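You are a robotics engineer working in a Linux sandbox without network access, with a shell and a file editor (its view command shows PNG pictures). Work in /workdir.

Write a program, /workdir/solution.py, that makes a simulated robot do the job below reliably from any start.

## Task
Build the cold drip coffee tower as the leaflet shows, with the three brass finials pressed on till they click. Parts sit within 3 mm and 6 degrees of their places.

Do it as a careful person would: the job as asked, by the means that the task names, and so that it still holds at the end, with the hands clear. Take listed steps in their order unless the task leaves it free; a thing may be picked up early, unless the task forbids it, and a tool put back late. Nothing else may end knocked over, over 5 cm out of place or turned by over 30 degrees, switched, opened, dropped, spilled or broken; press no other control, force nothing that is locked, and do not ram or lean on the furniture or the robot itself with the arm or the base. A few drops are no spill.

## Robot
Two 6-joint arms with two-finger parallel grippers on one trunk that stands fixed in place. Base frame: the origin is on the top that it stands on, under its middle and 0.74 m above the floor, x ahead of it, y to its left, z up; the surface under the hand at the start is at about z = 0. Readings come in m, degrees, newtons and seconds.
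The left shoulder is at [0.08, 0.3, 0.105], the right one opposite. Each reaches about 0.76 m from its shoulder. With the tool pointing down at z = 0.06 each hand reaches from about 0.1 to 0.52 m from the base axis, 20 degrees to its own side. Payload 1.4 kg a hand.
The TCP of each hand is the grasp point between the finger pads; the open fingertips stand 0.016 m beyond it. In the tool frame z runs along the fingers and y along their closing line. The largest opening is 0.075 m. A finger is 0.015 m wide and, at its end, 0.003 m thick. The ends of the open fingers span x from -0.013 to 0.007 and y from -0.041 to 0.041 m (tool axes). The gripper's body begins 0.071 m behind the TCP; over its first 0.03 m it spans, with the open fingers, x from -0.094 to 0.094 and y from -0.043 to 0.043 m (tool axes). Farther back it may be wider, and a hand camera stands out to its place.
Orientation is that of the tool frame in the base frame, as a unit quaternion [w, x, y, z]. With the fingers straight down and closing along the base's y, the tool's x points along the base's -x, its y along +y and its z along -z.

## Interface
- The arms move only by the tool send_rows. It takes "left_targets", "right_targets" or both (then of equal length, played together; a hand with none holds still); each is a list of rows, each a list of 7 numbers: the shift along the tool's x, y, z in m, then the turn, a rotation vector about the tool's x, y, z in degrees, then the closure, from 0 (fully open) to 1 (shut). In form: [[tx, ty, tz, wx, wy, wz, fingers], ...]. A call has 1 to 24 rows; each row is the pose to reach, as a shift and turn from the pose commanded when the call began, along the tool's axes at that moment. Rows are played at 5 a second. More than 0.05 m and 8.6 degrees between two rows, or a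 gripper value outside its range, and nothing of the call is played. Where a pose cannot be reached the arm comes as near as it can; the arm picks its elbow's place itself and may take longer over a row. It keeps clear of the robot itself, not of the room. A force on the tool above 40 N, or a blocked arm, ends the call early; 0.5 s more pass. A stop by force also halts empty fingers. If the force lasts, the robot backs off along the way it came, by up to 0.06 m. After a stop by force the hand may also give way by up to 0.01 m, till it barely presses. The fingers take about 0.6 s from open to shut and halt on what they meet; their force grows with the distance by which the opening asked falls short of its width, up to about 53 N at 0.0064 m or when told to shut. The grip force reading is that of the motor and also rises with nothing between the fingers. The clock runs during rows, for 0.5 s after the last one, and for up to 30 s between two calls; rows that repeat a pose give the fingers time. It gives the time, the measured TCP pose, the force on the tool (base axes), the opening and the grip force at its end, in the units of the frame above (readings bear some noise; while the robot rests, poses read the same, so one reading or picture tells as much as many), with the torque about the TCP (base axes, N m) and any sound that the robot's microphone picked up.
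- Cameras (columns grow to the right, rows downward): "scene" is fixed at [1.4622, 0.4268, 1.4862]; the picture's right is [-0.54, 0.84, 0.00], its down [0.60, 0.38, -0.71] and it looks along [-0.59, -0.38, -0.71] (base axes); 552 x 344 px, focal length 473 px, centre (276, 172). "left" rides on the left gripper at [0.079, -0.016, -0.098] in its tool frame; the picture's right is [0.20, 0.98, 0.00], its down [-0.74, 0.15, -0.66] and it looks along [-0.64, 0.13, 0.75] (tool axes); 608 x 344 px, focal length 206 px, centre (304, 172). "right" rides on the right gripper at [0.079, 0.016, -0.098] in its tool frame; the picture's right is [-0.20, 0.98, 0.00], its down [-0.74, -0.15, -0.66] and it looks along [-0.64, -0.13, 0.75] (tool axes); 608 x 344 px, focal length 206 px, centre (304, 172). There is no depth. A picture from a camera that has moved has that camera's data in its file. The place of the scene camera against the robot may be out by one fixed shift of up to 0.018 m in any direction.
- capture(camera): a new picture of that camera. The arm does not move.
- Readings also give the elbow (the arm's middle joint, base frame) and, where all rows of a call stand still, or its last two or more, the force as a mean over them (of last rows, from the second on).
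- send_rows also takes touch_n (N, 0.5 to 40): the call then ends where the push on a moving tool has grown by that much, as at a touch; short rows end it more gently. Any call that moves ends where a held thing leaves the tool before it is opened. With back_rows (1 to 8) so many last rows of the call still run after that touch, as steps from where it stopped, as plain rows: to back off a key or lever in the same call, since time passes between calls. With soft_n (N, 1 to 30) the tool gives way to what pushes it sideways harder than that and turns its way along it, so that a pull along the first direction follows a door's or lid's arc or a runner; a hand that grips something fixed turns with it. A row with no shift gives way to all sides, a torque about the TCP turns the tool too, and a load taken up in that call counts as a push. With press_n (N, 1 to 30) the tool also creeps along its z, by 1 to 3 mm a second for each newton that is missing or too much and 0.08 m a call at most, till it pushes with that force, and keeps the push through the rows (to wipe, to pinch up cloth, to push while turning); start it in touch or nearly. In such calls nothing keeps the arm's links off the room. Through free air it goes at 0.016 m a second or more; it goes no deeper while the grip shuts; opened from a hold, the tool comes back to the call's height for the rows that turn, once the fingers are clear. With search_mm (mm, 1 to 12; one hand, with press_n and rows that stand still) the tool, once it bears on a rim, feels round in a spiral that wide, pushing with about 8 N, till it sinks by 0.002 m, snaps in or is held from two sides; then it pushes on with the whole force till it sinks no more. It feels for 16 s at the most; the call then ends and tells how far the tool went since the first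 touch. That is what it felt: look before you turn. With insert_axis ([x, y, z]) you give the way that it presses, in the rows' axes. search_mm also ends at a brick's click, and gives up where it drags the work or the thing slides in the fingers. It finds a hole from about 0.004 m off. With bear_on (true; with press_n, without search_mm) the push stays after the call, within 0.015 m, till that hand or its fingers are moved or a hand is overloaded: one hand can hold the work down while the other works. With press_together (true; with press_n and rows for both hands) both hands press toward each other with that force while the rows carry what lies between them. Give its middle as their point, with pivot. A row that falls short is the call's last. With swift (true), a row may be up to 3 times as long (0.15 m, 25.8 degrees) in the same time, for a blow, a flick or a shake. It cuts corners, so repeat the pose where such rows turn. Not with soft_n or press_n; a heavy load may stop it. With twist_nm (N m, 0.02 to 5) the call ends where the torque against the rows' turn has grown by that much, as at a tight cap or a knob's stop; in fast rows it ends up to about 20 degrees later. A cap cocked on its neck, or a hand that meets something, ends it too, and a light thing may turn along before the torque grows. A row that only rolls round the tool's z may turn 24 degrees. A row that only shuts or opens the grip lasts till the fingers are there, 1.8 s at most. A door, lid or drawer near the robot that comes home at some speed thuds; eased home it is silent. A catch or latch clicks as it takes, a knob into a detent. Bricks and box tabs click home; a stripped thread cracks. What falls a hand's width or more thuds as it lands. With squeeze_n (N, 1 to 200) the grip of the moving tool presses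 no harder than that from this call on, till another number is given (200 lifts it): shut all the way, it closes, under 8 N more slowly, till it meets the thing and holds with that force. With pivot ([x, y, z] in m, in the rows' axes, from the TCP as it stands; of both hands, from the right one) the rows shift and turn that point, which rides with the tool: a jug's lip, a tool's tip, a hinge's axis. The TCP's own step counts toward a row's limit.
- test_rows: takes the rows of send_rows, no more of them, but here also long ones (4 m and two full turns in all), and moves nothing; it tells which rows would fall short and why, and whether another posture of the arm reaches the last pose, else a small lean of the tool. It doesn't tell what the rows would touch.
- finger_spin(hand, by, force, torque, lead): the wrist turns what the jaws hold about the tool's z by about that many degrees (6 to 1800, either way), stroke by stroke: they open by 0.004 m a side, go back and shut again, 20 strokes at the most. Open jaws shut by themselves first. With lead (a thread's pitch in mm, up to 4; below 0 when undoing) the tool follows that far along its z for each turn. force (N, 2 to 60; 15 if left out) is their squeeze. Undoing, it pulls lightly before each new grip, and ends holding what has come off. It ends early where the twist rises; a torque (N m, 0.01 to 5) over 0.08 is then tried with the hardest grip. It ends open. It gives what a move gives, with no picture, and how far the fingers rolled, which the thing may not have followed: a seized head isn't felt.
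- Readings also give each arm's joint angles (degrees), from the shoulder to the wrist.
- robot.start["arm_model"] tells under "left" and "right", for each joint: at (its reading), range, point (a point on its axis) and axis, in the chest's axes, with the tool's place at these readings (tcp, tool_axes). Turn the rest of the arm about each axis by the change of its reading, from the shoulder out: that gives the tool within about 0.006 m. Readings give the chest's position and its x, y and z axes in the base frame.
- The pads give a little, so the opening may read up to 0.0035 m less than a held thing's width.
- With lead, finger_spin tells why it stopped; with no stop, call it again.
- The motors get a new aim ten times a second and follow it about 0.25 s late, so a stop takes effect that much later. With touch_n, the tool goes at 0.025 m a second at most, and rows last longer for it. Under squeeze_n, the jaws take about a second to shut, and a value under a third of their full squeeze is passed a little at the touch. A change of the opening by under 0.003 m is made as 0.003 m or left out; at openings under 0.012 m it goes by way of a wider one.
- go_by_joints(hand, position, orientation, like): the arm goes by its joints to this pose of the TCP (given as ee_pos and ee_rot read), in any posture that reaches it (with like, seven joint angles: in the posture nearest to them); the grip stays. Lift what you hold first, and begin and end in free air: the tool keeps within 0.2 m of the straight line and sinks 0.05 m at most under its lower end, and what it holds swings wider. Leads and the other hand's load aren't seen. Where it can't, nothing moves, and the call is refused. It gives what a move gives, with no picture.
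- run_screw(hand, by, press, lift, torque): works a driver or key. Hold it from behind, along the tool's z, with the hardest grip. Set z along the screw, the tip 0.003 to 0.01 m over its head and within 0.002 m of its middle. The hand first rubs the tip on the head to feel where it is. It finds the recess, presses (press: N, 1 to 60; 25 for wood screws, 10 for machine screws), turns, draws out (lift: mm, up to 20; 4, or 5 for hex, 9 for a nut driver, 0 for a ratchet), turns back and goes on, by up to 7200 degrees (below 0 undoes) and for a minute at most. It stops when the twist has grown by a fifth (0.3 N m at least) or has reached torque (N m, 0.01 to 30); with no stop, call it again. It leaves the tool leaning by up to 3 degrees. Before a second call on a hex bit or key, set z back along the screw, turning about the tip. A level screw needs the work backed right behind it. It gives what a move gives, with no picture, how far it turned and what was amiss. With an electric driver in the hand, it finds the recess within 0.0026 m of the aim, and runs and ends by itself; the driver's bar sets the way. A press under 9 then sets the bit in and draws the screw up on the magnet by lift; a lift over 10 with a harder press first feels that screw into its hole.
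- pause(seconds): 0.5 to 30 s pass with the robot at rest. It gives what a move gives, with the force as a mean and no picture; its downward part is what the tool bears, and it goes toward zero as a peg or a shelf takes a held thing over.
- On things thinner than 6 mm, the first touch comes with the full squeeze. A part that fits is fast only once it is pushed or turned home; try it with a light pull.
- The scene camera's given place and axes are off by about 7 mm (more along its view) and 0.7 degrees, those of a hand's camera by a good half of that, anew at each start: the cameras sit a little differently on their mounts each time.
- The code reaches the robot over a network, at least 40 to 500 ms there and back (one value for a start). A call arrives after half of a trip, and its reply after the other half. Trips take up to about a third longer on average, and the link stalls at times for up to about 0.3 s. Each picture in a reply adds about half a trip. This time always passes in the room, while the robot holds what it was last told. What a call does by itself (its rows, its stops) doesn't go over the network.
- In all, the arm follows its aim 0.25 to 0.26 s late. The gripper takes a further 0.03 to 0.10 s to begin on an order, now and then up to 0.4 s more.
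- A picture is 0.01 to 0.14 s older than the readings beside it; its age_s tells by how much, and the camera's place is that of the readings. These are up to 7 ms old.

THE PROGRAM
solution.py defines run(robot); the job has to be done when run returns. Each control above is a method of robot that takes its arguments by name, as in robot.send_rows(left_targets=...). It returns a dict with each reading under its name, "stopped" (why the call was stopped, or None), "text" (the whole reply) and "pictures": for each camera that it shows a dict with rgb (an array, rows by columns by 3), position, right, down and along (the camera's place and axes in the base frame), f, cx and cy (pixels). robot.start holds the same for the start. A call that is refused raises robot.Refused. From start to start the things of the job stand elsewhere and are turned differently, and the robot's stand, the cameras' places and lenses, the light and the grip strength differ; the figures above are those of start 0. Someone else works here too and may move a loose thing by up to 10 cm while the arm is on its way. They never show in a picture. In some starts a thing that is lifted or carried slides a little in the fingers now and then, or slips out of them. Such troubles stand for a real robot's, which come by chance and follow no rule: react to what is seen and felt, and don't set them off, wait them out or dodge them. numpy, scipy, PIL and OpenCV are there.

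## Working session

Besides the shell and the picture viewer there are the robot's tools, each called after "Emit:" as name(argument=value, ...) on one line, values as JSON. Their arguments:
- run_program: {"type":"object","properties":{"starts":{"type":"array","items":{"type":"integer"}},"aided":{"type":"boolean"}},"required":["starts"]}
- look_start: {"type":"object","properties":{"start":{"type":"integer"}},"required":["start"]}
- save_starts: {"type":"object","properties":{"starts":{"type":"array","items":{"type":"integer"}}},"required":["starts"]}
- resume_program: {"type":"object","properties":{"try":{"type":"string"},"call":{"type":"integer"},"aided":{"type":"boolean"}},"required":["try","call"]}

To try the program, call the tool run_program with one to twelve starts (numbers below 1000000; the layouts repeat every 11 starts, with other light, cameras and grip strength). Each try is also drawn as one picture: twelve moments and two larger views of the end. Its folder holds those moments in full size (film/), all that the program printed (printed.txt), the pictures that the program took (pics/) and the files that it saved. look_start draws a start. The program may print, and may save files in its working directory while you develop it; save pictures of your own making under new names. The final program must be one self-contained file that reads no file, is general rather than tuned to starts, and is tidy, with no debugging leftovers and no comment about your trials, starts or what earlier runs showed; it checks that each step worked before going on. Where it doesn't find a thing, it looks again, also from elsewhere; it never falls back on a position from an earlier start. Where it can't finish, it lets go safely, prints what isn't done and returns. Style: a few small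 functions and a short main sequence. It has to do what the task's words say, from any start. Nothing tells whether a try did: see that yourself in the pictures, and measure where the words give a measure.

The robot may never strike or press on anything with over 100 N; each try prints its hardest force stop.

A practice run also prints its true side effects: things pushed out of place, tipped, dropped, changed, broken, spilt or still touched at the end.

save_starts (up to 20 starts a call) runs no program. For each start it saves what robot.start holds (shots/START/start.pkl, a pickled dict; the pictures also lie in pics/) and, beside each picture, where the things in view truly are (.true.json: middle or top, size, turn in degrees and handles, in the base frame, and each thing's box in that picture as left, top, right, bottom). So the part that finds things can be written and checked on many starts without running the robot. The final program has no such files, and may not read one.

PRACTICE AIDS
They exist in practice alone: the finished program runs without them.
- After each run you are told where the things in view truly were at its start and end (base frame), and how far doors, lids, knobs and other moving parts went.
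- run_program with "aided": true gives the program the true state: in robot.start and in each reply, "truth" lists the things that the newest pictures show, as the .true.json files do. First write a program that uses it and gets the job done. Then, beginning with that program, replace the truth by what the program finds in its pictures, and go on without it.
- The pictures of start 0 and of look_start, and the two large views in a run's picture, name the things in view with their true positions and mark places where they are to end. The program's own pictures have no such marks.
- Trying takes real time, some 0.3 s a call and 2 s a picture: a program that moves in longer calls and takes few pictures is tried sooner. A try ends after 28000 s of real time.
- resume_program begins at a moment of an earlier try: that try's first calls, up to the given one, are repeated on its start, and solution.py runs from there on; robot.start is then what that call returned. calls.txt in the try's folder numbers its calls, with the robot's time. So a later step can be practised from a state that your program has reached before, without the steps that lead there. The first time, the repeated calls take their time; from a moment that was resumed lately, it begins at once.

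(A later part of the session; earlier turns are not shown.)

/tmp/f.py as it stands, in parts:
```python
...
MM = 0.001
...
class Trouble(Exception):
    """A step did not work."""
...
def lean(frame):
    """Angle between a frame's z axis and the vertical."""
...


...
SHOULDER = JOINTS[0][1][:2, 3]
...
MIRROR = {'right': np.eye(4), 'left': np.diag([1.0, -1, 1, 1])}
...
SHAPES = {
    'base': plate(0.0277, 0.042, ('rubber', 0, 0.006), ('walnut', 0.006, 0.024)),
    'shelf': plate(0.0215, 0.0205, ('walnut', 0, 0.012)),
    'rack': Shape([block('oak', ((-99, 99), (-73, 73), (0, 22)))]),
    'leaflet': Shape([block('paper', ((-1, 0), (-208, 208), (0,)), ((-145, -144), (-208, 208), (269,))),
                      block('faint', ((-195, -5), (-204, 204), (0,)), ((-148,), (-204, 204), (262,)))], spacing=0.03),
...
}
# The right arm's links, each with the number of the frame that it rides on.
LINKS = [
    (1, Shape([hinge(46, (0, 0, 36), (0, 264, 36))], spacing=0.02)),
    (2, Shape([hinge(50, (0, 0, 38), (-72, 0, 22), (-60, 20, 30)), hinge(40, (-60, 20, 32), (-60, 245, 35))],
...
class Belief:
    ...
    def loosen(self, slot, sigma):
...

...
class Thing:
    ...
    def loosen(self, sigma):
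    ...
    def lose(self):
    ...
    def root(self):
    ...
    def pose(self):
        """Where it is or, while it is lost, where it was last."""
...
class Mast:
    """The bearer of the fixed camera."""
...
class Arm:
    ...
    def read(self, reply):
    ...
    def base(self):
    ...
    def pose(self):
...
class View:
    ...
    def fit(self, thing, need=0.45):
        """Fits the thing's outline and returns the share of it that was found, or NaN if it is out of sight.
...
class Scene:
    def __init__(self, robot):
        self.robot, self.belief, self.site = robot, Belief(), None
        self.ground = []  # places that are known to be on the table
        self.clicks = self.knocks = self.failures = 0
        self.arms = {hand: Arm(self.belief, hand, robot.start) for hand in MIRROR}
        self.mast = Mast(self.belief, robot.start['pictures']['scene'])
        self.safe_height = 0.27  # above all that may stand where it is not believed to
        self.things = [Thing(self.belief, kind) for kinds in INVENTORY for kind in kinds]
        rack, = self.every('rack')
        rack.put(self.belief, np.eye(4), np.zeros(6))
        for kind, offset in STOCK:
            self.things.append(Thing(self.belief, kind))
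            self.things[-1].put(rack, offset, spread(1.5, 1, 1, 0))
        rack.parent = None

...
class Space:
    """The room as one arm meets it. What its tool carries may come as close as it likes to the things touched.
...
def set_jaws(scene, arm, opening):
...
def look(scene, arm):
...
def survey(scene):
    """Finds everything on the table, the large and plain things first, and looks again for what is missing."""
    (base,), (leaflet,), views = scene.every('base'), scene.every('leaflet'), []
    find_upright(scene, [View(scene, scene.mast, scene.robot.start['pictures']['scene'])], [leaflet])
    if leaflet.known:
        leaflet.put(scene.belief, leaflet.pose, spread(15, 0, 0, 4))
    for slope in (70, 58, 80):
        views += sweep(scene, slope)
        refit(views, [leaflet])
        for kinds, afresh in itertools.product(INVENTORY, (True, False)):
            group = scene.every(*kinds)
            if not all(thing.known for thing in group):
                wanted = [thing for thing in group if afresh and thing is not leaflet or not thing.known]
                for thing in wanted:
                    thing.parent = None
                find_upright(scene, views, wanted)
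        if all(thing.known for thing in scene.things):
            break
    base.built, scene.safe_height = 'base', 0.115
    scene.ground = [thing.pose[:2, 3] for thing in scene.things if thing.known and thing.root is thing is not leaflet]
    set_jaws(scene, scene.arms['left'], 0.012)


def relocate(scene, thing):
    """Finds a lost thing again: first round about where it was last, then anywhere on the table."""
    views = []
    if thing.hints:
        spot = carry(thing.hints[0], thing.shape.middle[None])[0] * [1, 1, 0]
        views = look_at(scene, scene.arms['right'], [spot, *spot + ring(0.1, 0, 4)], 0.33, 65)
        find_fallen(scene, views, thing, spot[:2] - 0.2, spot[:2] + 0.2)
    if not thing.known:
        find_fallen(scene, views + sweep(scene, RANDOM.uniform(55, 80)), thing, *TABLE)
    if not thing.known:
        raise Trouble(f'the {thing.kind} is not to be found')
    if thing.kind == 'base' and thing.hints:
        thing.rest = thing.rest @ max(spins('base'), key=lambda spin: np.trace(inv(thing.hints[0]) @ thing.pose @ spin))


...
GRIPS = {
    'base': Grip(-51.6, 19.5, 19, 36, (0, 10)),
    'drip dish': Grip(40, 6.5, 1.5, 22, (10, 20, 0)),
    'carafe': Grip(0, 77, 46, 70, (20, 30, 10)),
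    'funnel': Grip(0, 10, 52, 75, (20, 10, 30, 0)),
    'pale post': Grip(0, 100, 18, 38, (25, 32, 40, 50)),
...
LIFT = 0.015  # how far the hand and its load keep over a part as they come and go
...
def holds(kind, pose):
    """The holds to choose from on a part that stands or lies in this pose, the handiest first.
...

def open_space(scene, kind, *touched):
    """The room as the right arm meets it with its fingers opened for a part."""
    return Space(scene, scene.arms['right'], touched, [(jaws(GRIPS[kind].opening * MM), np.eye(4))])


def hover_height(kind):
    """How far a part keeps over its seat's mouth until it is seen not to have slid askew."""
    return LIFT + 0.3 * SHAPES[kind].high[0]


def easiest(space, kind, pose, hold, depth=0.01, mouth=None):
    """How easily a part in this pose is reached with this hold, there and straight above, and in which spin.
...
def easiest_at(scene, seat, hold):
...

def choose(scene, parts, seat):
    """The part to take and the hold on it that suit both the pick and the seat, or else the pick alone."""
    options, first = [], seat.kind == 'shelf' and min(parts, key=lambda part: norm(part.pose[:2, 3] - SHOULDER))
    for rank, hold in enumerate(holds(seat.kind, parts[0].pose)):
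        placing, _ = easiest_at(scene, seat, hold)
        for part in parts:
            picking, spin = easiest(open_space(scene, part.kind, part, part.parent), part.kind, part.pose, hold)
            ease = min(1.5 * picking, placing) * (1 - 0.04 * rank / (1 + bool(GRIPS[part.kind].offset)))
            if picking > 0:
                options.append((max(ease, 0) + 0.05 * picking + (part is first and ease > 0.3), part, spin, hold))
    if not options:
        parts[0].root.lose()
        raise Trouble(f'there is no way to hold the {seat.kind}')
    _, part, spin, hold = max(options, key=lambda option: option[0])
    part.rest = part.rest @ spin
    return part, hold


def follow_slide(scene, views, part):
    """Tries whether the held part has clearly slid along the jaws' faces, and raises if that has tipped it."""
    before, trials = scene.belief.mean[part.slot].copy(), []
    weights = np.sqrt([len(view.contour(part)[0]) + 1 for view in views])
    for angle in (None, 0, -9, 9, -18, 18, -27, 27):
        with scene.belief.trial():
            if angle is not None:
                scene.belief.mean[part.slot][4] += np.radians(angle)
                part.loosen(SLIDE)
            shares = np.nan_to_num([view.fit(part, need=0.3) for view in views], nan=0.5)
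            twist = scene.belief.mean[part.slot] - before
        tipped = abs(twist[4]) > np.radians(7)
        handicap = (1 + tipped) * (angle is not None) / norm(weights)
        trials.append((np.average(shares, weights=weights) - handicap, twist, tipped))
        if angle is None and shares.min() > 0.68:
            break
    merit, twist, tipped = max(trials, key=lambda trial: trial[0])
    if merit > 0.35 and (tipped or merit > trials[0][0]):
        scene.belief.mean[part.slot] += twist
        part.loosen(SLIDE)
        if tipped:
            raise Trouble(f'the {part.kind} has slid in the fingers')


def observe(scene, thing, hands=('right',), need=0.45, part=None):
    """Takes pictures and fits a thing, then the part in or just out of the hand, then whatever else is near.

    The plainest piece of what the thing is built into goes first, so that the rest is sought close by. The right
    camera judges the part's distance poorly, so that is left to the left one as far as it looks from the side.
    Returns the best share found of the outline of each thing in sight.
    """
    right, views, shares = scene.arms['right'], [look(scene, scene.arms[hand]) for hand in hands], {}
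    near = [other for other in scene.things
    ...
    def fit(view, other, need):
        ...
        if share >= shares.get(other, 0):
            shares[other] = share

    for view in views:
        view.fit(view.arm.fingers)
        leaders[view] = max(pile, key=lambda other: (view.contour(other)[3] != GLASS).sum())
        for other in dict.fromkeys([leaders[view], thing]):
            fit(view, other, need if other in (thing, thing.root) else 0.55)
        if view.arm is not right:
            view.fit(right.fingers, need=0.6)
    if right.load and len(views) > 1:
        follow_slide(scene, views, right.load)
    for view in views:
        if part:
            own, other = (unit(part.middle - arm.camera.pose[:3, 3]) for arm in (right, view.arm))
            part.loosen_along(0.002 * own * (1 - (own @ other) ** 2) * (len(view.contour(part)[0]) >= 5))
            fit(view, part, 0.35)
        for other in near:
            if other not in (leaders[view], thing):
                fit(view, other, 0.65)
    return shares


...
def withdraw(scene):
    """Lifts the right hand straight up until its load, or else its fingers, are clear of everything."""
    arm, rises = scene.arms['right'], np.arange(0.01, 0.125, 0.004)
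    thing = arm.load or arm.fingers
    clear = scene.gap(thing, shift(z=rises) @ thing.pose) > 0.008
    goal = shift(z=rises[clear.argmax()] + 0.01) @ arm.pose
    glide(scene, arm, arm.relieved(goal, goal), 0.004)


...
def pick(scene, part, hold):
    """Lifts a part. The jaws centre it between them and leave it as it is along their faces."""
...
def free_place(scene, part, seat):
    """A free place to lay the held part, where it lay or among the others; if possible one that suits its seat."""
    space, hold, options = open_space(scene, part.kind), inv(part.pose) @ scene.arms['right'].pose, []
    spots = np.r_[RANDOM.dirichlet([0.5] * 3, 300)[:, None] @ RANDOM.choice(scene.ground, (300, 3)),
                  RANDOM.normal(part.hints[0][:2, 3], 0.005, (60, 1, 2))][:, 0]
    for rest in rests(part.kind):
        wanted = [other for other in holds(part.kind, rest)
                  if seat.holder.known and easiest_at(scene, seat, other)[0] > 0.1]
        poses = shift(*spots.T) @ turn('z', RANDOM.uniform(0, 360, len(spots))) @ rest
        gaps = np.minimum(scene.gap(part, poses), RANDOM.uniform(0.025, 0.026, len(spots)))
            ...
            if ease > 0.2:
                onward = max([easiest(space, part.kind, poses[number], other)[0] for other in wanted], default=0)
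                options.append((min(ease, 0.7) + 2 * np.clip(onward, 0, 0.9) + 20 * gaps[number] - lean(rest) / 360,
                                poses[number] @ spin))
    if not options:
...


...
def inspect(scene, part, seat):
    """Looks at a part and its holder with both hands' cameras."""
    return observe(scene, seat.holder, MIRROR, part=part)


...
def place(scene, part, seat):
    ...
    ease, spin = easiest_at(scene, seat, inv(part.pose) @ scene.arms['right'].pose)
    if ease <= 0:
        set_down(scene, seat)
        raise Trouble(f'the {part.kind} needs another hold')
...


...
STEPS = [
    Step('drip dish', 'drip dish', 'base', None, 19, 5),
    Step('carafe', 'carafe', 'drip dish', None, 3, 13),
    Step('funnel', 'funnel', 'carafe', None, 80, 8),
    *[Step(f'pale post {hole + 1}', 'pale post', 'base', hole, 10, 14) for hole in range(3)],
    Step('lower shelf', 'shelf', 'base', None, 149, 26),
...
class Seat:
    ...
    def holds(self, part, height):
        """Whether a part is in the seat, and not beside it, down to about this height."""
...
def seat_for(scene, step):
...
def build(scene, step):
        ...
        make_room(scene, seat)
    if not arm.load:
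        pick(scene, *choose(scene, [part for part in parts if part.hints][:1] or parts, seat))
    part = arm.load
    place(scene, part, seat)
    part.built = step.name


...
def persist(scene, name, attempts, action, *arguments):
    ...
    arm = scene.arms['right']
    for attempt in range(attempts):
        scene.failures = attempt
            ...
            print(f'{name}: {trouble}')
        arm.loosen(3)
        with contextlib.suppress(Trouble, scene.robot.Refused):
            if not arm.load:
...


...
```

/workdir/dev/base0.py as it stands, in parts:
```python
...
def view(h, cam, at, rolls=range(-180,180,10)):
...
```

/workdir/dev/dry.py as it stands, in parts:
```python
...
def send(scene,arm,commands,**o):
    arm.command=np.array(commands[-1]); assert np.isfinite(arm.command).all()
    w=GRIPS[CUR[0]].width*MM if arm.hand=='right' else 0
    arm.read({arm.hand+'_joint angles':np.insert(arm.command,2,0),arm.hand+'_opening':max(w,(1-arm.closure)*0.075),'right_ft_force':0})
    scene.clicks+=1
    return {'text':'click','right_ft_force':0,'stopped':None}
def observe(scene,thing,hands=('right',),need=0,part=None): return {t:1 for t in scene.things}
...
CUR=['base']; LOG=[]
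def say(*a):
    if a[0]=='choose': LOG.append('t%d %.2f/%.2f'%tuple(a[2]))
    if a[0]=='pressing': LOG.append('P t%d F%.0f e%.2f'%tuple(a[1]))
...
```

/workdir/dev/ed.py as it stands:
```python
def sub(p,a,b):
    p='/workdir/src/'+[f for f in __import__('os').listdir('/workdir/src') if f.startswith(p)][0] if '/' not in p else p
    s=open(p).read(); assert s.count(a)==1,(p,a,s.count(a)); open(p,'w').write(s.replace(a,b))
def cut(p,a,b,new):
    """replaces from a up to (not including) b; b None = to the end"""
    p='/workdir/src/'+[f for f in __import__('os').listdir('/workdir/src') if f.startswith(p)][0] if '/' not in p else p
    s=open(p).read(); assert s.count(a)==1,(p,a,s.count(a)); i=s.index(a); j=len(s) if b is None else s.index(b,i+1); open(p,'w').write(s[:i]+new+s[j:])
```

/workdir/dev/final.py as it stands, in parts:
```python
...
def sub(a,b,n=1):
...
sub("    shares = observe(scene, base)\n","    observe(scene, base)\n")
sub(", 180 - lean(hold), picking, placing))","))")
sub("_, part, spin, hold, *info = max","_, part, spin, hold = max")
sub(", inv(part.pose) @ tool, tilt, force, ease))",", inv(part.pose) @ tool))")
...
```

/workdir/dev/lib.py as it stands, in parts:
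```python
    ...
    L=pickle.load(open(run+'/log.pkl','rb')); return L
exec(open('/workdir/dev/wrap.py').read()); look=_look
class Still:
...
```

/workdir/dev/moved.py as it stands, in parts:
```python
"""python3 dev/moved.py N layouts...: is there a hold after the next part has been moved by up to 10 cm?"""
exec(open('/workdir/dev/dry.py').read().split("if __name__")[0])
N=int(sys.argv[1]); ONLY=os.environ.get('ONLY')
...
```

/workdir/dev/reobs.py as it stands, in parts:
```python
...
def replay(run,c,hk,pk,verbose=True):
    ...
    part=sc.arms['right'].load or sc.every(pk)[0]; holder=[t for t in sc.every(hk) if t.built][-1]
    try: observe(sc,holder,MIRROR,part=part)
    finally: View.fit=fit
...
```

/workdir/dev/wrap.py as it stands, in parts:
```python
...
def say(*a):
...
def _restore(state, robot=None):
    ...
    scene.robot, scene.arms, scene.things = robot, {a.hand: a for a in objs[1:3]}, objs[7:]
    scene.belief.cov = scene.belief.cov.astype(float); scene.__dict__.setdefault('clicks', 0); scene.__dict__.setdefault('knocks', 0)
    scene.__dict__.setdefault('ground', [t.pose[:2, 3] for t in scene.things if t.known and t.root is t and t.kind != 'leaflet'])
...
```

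View /workdir/v/a.png

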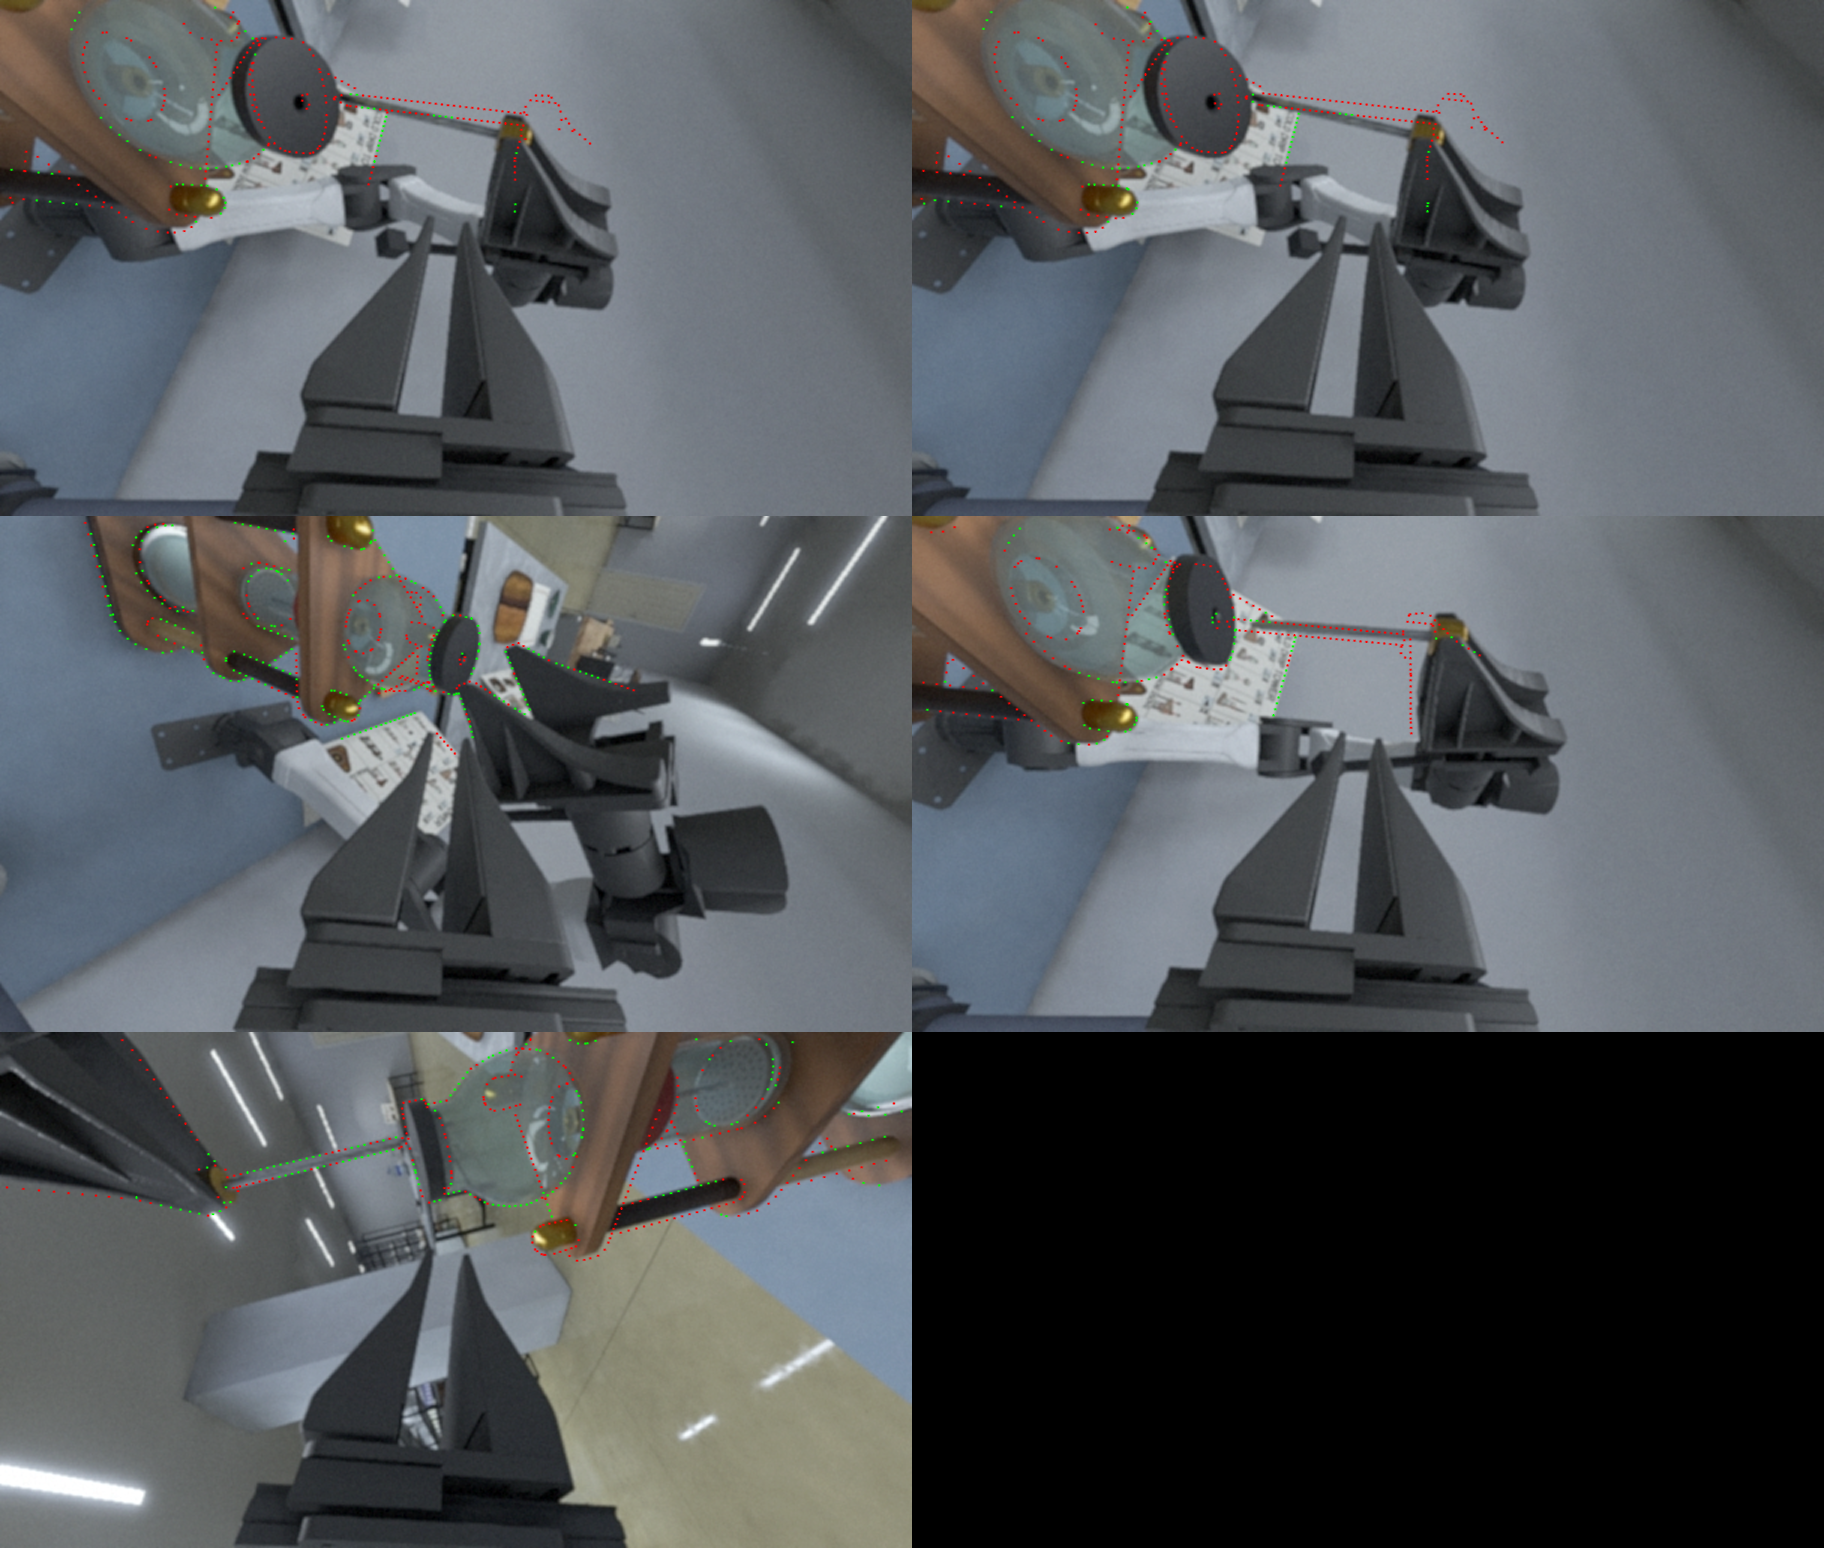

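```bash
cd /workdir; cat > dev/hov.py <<'EOF'
exec(open('/workdir/dev/lib.py').read())
import re
D=collections.defaultdict(list); S={s.name:s for s in STEPS}
for pat in sys.argv[1:]:
  for run in sorted(glob.glob(f'runs/{pat}*')):
    if not os.path.exists(run+'/say.txt'): continue
    for l in open(run+'/say.txt'):
        m=re.match(r'\[\d+ \d+s \d+r\] STEP (.*)',l)
        if m: st=S[m.group(1)]
        m=re.match(r'\[(\d+) \d+s \d+r\] hover \[.*?\] \[(.*?)\] (\S+)',l)
        if m:
            p=np.array(m.group(2).split(),float); D[st.kind+(' 2' if st.name=='upper shelf' else '')].append((p[2]-st.depth,norm(p[:2]),run[5:],m.group(1)))
for k,v in D.items():
    v.sort(); z=np.array([x[0] for x in v]); print(f'{k:16s} n{len(v)} plan {hover_height(k.strip(" 2"))*1000:.0f} med {np.median(z):.0f} sd {1.48*np.median(abs(z-np.median(z))):.1f} low',[(round(x[0]),x[2],x[3]) for x in v[:3]],'xy',np.percentile([x[1] for x in v],[50,95]).round(0))
EOF
python3 dev/hov.py 027 028 029 031 035
```

```text
drip dish        n29 plan 27 med 27 sd 0.9 low [(20, '028_start37', '109'), (22, '028_start37', '145'), (23, '028_start37', '128')] xy [4. 7.]
carafe           n26 plan 26 med 24 sd 1.6 low [(21, '028_start31', '95'), (22, '035_start58', '87'), (22, '031_start52', '86')] xy [3. 4.]
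funnel           n26 plan 23 med 21 sd 1.5 low [(19, '035_start54', '115'), (19, '028_start35', '114'), (20, '029_start42', '133')] xy [3. 6.]
pale post        n75 plan 18 med 19 sd 2.1 low [(-10, '029_start38', '367'), (8, '035_start57', '135'), (11, '029_start38', '355')] xy [3. 8.]
shelf            n22 plan 41 med 40 sd 1.0 low [(38, '028_start27', '248'), (38, '028_start39', '238'), (38, '031_start47', '283')] xy [4. 6.]
coffee cylinder  n22 plan 23 med 22 sd 0.9 low [(4, '035_start53', '306'), (20, '035_start59', '300'), (21, '028_start35', '268')] xy [4. 5.]
filter           n22 plan 22 med 24 sd 1.9 low [(21, '029_start45', '342'), (21, '028_start39', '301'), (22, '029_start46', '342')] xy [3. 7.]
spreader         n21 plan 23 med 22 sd 0.4 low [(21, '035_start59', '364'), (21, '029_start42', '423'), (21, '029_start44', '331')] xy [3. 6.]
dark post        n57 plan 18 med 18 sd 1.8 low [(7, '028_start41', '382'), (11, '031_start52', '492'), (14, '028_start39', '383')] xy [3. 6.]
shelf 2          n20 plan 41 med 36 sd 1.8 low [(32, '029_start42', '624'), (34, '035_start57', '443'), (34, '028_start36', '497')] xy [2. 4.]
finial           n62 plan 18 med 15 sd 1.6 low [(9, '031_start47', '624'), (11, '028_start35', '537'), (12, '029_start42', '1974')] xy [2. 6.]
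globe            n18 plan 27 med 19 sd 1.0 low [(17, '028_start39', '657'), (18, '035_start59', '660'), (18, '035_start56', '671')] xy [3. 5.]
lid              n18 plan 23 med 21 sd 1.6 low [(18, '028_start35', '685'), (19, '028_start39', '687'), (20, '031_start50', '653')] xy [3. 5.]
needle           n24 plan 18 med 13 sd 2.6 low [(-10, '031_start50', '730'), (3, '035_start55', '739'), (8, '028_start35', '727')] xy [ 4. 15.]
```

```bash
cd /workdir; export OMP_NUM_THREADS=1 OPENBLAS_NUM_THREADS=1; rm -rf /tmp/src_bak10; cp -r src /tmp/src_bak10; cat > /tmp/e.py <<'EOF'
exec(open('/workdir/dev/ed.py').read())
import glob,re
for p in ('p8','p9'):
    f=glob.glob(f'/workdir/src/{p}*')[0]; s=open(f).read()
    s=s.replace("scene.arms['right']","scene.worker")
    s=s.replace("open_space(scene, ","open_space(scene, arm, ")
    open(f,'w').write(s)
sub('p5',"""        self.mast = Mast(""","""        self.worker = self.arms['right']  # the left arm works only to fetch what this one cannot get at
        self.mast = Mast(""")
sub('p8','''    """The room as the right arm meets it with its fingers opened for a part."""
    return Space(scene, scene.worker, touched,''','''    """The room as an arm meets it with its fingers opened for a part."""
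    return Space(scene, arm, touched,''')
sub('p8',"return LIFT + 0.3 * SHAPES[kind].high[0]","return LIFT + 0.005 + SHAPES[kind].high @ [0.25, 0, 0.08]")
sub('p8',"""    return easiest(open_space(scene, arm, seat.kind, seat.holder), seat.kind, seat.pose, hold, seat.depth, seat.mouth)
""","""    space = open_space(scene, scene.arms['right'], seat.kind, seat.holder)
    return easiest(space, seat.kind, seat.pose, hold, seat.depth, seat.mouth)
""")
cut('p8','def choose(','def follow_slide(','''def takings(scene, arm, parts, seat):
    """The ways for an arm to take one of the parts, each with its merit, which is small unless it suits the seat."""
    first = seat.kind == 'shelf' and min(parts, key=lambda part: norm(part.pose[:2, 3] - SHOULDER))
    for rank, hold in enumerate(holds(seat.kind, parts[0].pose)):
        placing = easiest_at(scene, seat, hold)[0] if arm.hand == 'right' else 0
        for part in parts:
            picking, spin = easiest(open_space(scene, arm, part.kind, part, part.parent), part.kind, part.pose, hold)
            ease = min(1.5 * picking, placing) * (1 - 0.04 * rank / (1 + bool(GRIPS[part.kind].offset)))
            if picking > 0:
                yield max(ease, 0) + 0.05 * picking + (part is first and ease > 0.3), arm, part, spin, hold, 180 - lean(hold), picking, placing


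def choose(scene, parts, seat):
    """Settles which arm works, and returns the part to take and the hold on it."""
    options = [*takings(scene, scene.arms['right'], parts, seat)]
    if all(option[0] < 0.045 for option in options):
        options += takings(scene, scene.arms['left'], parts, seat)
    if not options:
        parts[0].root.lose()
        raise Trouble(f'there is no way to hold the {seat.kind}')
    _, scene.worker, part, spin, hold, *info = max(options, key=lambda option: option[0])
    say('choose', seat.kind, np.array(info), part.pose[:3, 3], round(lean(part.pose)), *['LEFT'] * (scene.worker.hand == 'left'))
    part.rest = part.rest @ spin
    return part, hold


''')
sub('p8',"def observe(scene, thing, hands=('right',), need=0.45, part=None):","def observe(scene, thing, arms=(), need=0.45, part=None):")
sub('p8','''The right
    camera judges the part's distance poorly, so that is left to the left one as far as it looks from the side.
''','''The working
    hand's camera judges the part's distance poorly, so that is left to the other as far as it looks from the side.
''')
sub('p8',"right, views, shares = scene.worker, [look(scene, scene.arms[hand]) for hand in hands], {}","worker, views, shares = scene.worker, [look(scene, arm) for arm in arms or [scene.worker]], {}")
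sub('p8',"""        if view.arm is not right:
            view.fit(right.fingers, need=0.6)
    if right.load and len(views) > 1:
        follow_slide(scene, views, right.load)
""","""        if view.arm is not worker:
            view.fit(worker.fingers, need=0.6)
    if worker.load and len(views) > 1:
        follow_slide(scene, views, worker.load)
""")
sub('p8',"for arm in (right, view.arm))","for arm in (worker, view.arm))")
sub('p8',"observe(scene, seat.holder, MIRROR, part=part), scene.worker","observe(scene, seat.holder, scene.arms.values(), part=part), scene.worker")
sub('p8','"""Lifts the right hand straight up','"""Lifts the working hand straight up')
sub('p8',"""    space, hold, options = open_space(scene, arm, part.kind), inv(part.pose) @ scene.worker.pose, []
""","""    space, builder = (open_space(scene, arm, part.kind) for arm in (scene.worker, scene.arms['right']))
    hold, options = inv(part.pose) @ scene.worker.pose, []
""")
sub('p8',"onward = max([easiest(space, part.kind","onward = max([easiest(builder, part.kind")
sub('p8',"""    arm, watcher, expected = scene.worker, scene.arms['left'], []
""","""    arm, watcher, expected = scene.worker, scene.arms['left'], []
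    if watcher.opening > 0.02:
        set_jaws(scene, watcher, 0.012)
""")
sub('p7',"""    set_jaws(scene, scene.arms['left'], 0.012)
""","")
sub('p8',"    if ease <= 0:\n        set_down","    if ease <= 0 or scene.worker.hand == 'left':\n        set_down")
sub('p8',"""    arm, space, options = scene.worker, open_space(scene, arm, part.kind, part, part.parent), []
""","""    arm, space, options = scene.worker, open_space(scene, scene.worker, part.kind, part, part.parent), []
""")
sub('p9',"""    arm, space, start, options = scene.worker, open_space(scene, arm, 'base', base), base.pose, []
""","""    arm = scene.worker = scene.arms['right']
    space, start, options = open_space(scene, arm, 'base', base), base.pose, []
""")
sub('p9',"    arm, seat = scene.worker, seat_for(scene, step)\n","    seat = seat_for(scene, step)\n")
sub('p9',"    if not arm.load:\n        pick(","    if not scene.worker.load:\n        pick(")
sub('p9',"    part = arm.load\n","    part = scene.worker.load\n")
sub('p9',"""    arm = scene.worker
    for attempt in range(attempts):""","""    for attempt in range(attempts):""")
sub('p9',"        arm.loosen(3)\n","        arm = scene.worker\n        arm.loosen(3)\n")
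EOF
python3 /tmp/e.py
python3 - <<'EOF'
import re
def rep(f,a,b):
    s=open(f).read(); assert a in s,(f,a); open(f,'w').write(s.replace(a,b))
rep('/workdir/dev/final.py',"observe\\(scene, seat.holder, MIRROR, part=part\\), scene.arms\\['right'\\]","observe\\(scene, seat.holder, scene.arms.values\\(\\), part=part\\), scene.worker")
rep('/workdir/dev/final.py',"return observe(scene, seat.holder, MIRROR, part=part)","return observe(scene, seat.holder, scene.arms.values(), part=part)")
rep('/workdir/dev/final.py','sub(", 180 - lean(hold), picking, placing))","))")','sub(", 180 - lean(hold), picking, placing\\n","\\n")')
rep('/workdir/dev/final.py','sub("_, part, spin, hold, *info = max","_, part, spin, hold = max")','sub("part, spin, hold, *info = max","part, spin, hold = max")')
rep('/workdir/dev/wrap.py',"scene.belief.cov = scene.belief.cov.astype(float);","scene.__dict__.setdefault('worker', scene.arms['right']); scene.belief.cov = scene.belief.cov.astype(float);")
rep('/workdir/dev/dry.py',"w=GRIPS[CUR[0]].width*MM if arm.hand=='right' else 0","w=GRIPS[CUR[0]].width*MM if arm is scene.worker else 0")
rep('/workdir/dev/dry.py',"'right_ft_force':0,'stopped'","'right_ft_force':0,'left_ft_force':0,'stopped'")
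rep('/workdir/dev/dry.py',"LOG.append('t%d %.2f/%.2f'%tuple(a[2]))","LOG.append(('L' if a[-1]=='LEFT' else '')+'t%d %.2f/%.2f'%tuple(a[2]))" )
rep('/workdir/dev/dry.py',"if a[0]=='choose': LOG.append(('L' if a[-1]=='LEFT'","if a[0]=='choose': LOG.append(('L' if len(a)>5")
rep('/workdir/dev/reobs.py',"observe(sc,holder,MIRROR,","observe(sc,holder,sc.arms.values(),")
EOF
python3 dev/final.py /tmp/f.py; grep -n "scene.worker" src/p9*; timeout 560 python3 dev/dry.py 0 1 2 3 4 5 6 7 8 9 10 | python3 -c "
import sys,re
for l in sys.stdin:
    if l.startswith('=='): print(l.strip()); continue
    out=[]
    for s in l.split(' | '):
        e=[float(x) for m in re.findall(r'(-?[\d.]+)/(-?[\d.]+)',s) for x in m]
        if '!' in s or 'FAIL' in s or min(e,default=1)<0.45: out.append(s.strip())
    print('   ',' | '.join(out))"
```

```text
unused top set()
unused attrs set() set()
1932 lines; over 130: [] over 120: 0
58:    arm = scene.worker = scene.arms['right']
84:        if scene.worker.load:
105:    if not scene.worker.load:
107:    part = scene.worker.load
129:        arm = scene.worker
147:            if scene.worker.load:
== 0 55s
    finial 3 7s t48 0.39/0.97 P t65 F25 e0.58
== 1 42s
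    needle 7s t80 1.19/0.03 !out of reach FAIL
== 2 38s
    
== 3 36s
    finial 3 2s t48 0.09/1.01 P t65 F23 e0.69
== 4 34s
    
== 5 35s
    
== 6 31s
    
== 7 40s
    
== 8 35s
    finial 3 2s t48 0.06/1.02 P t65 F23 e0.66
== 9 46s
    lid 10s Lt47 1.01/0.00 free 69 3.02 !the lid needs another hold t50 1.19/0.72
== 10 32s
    
```

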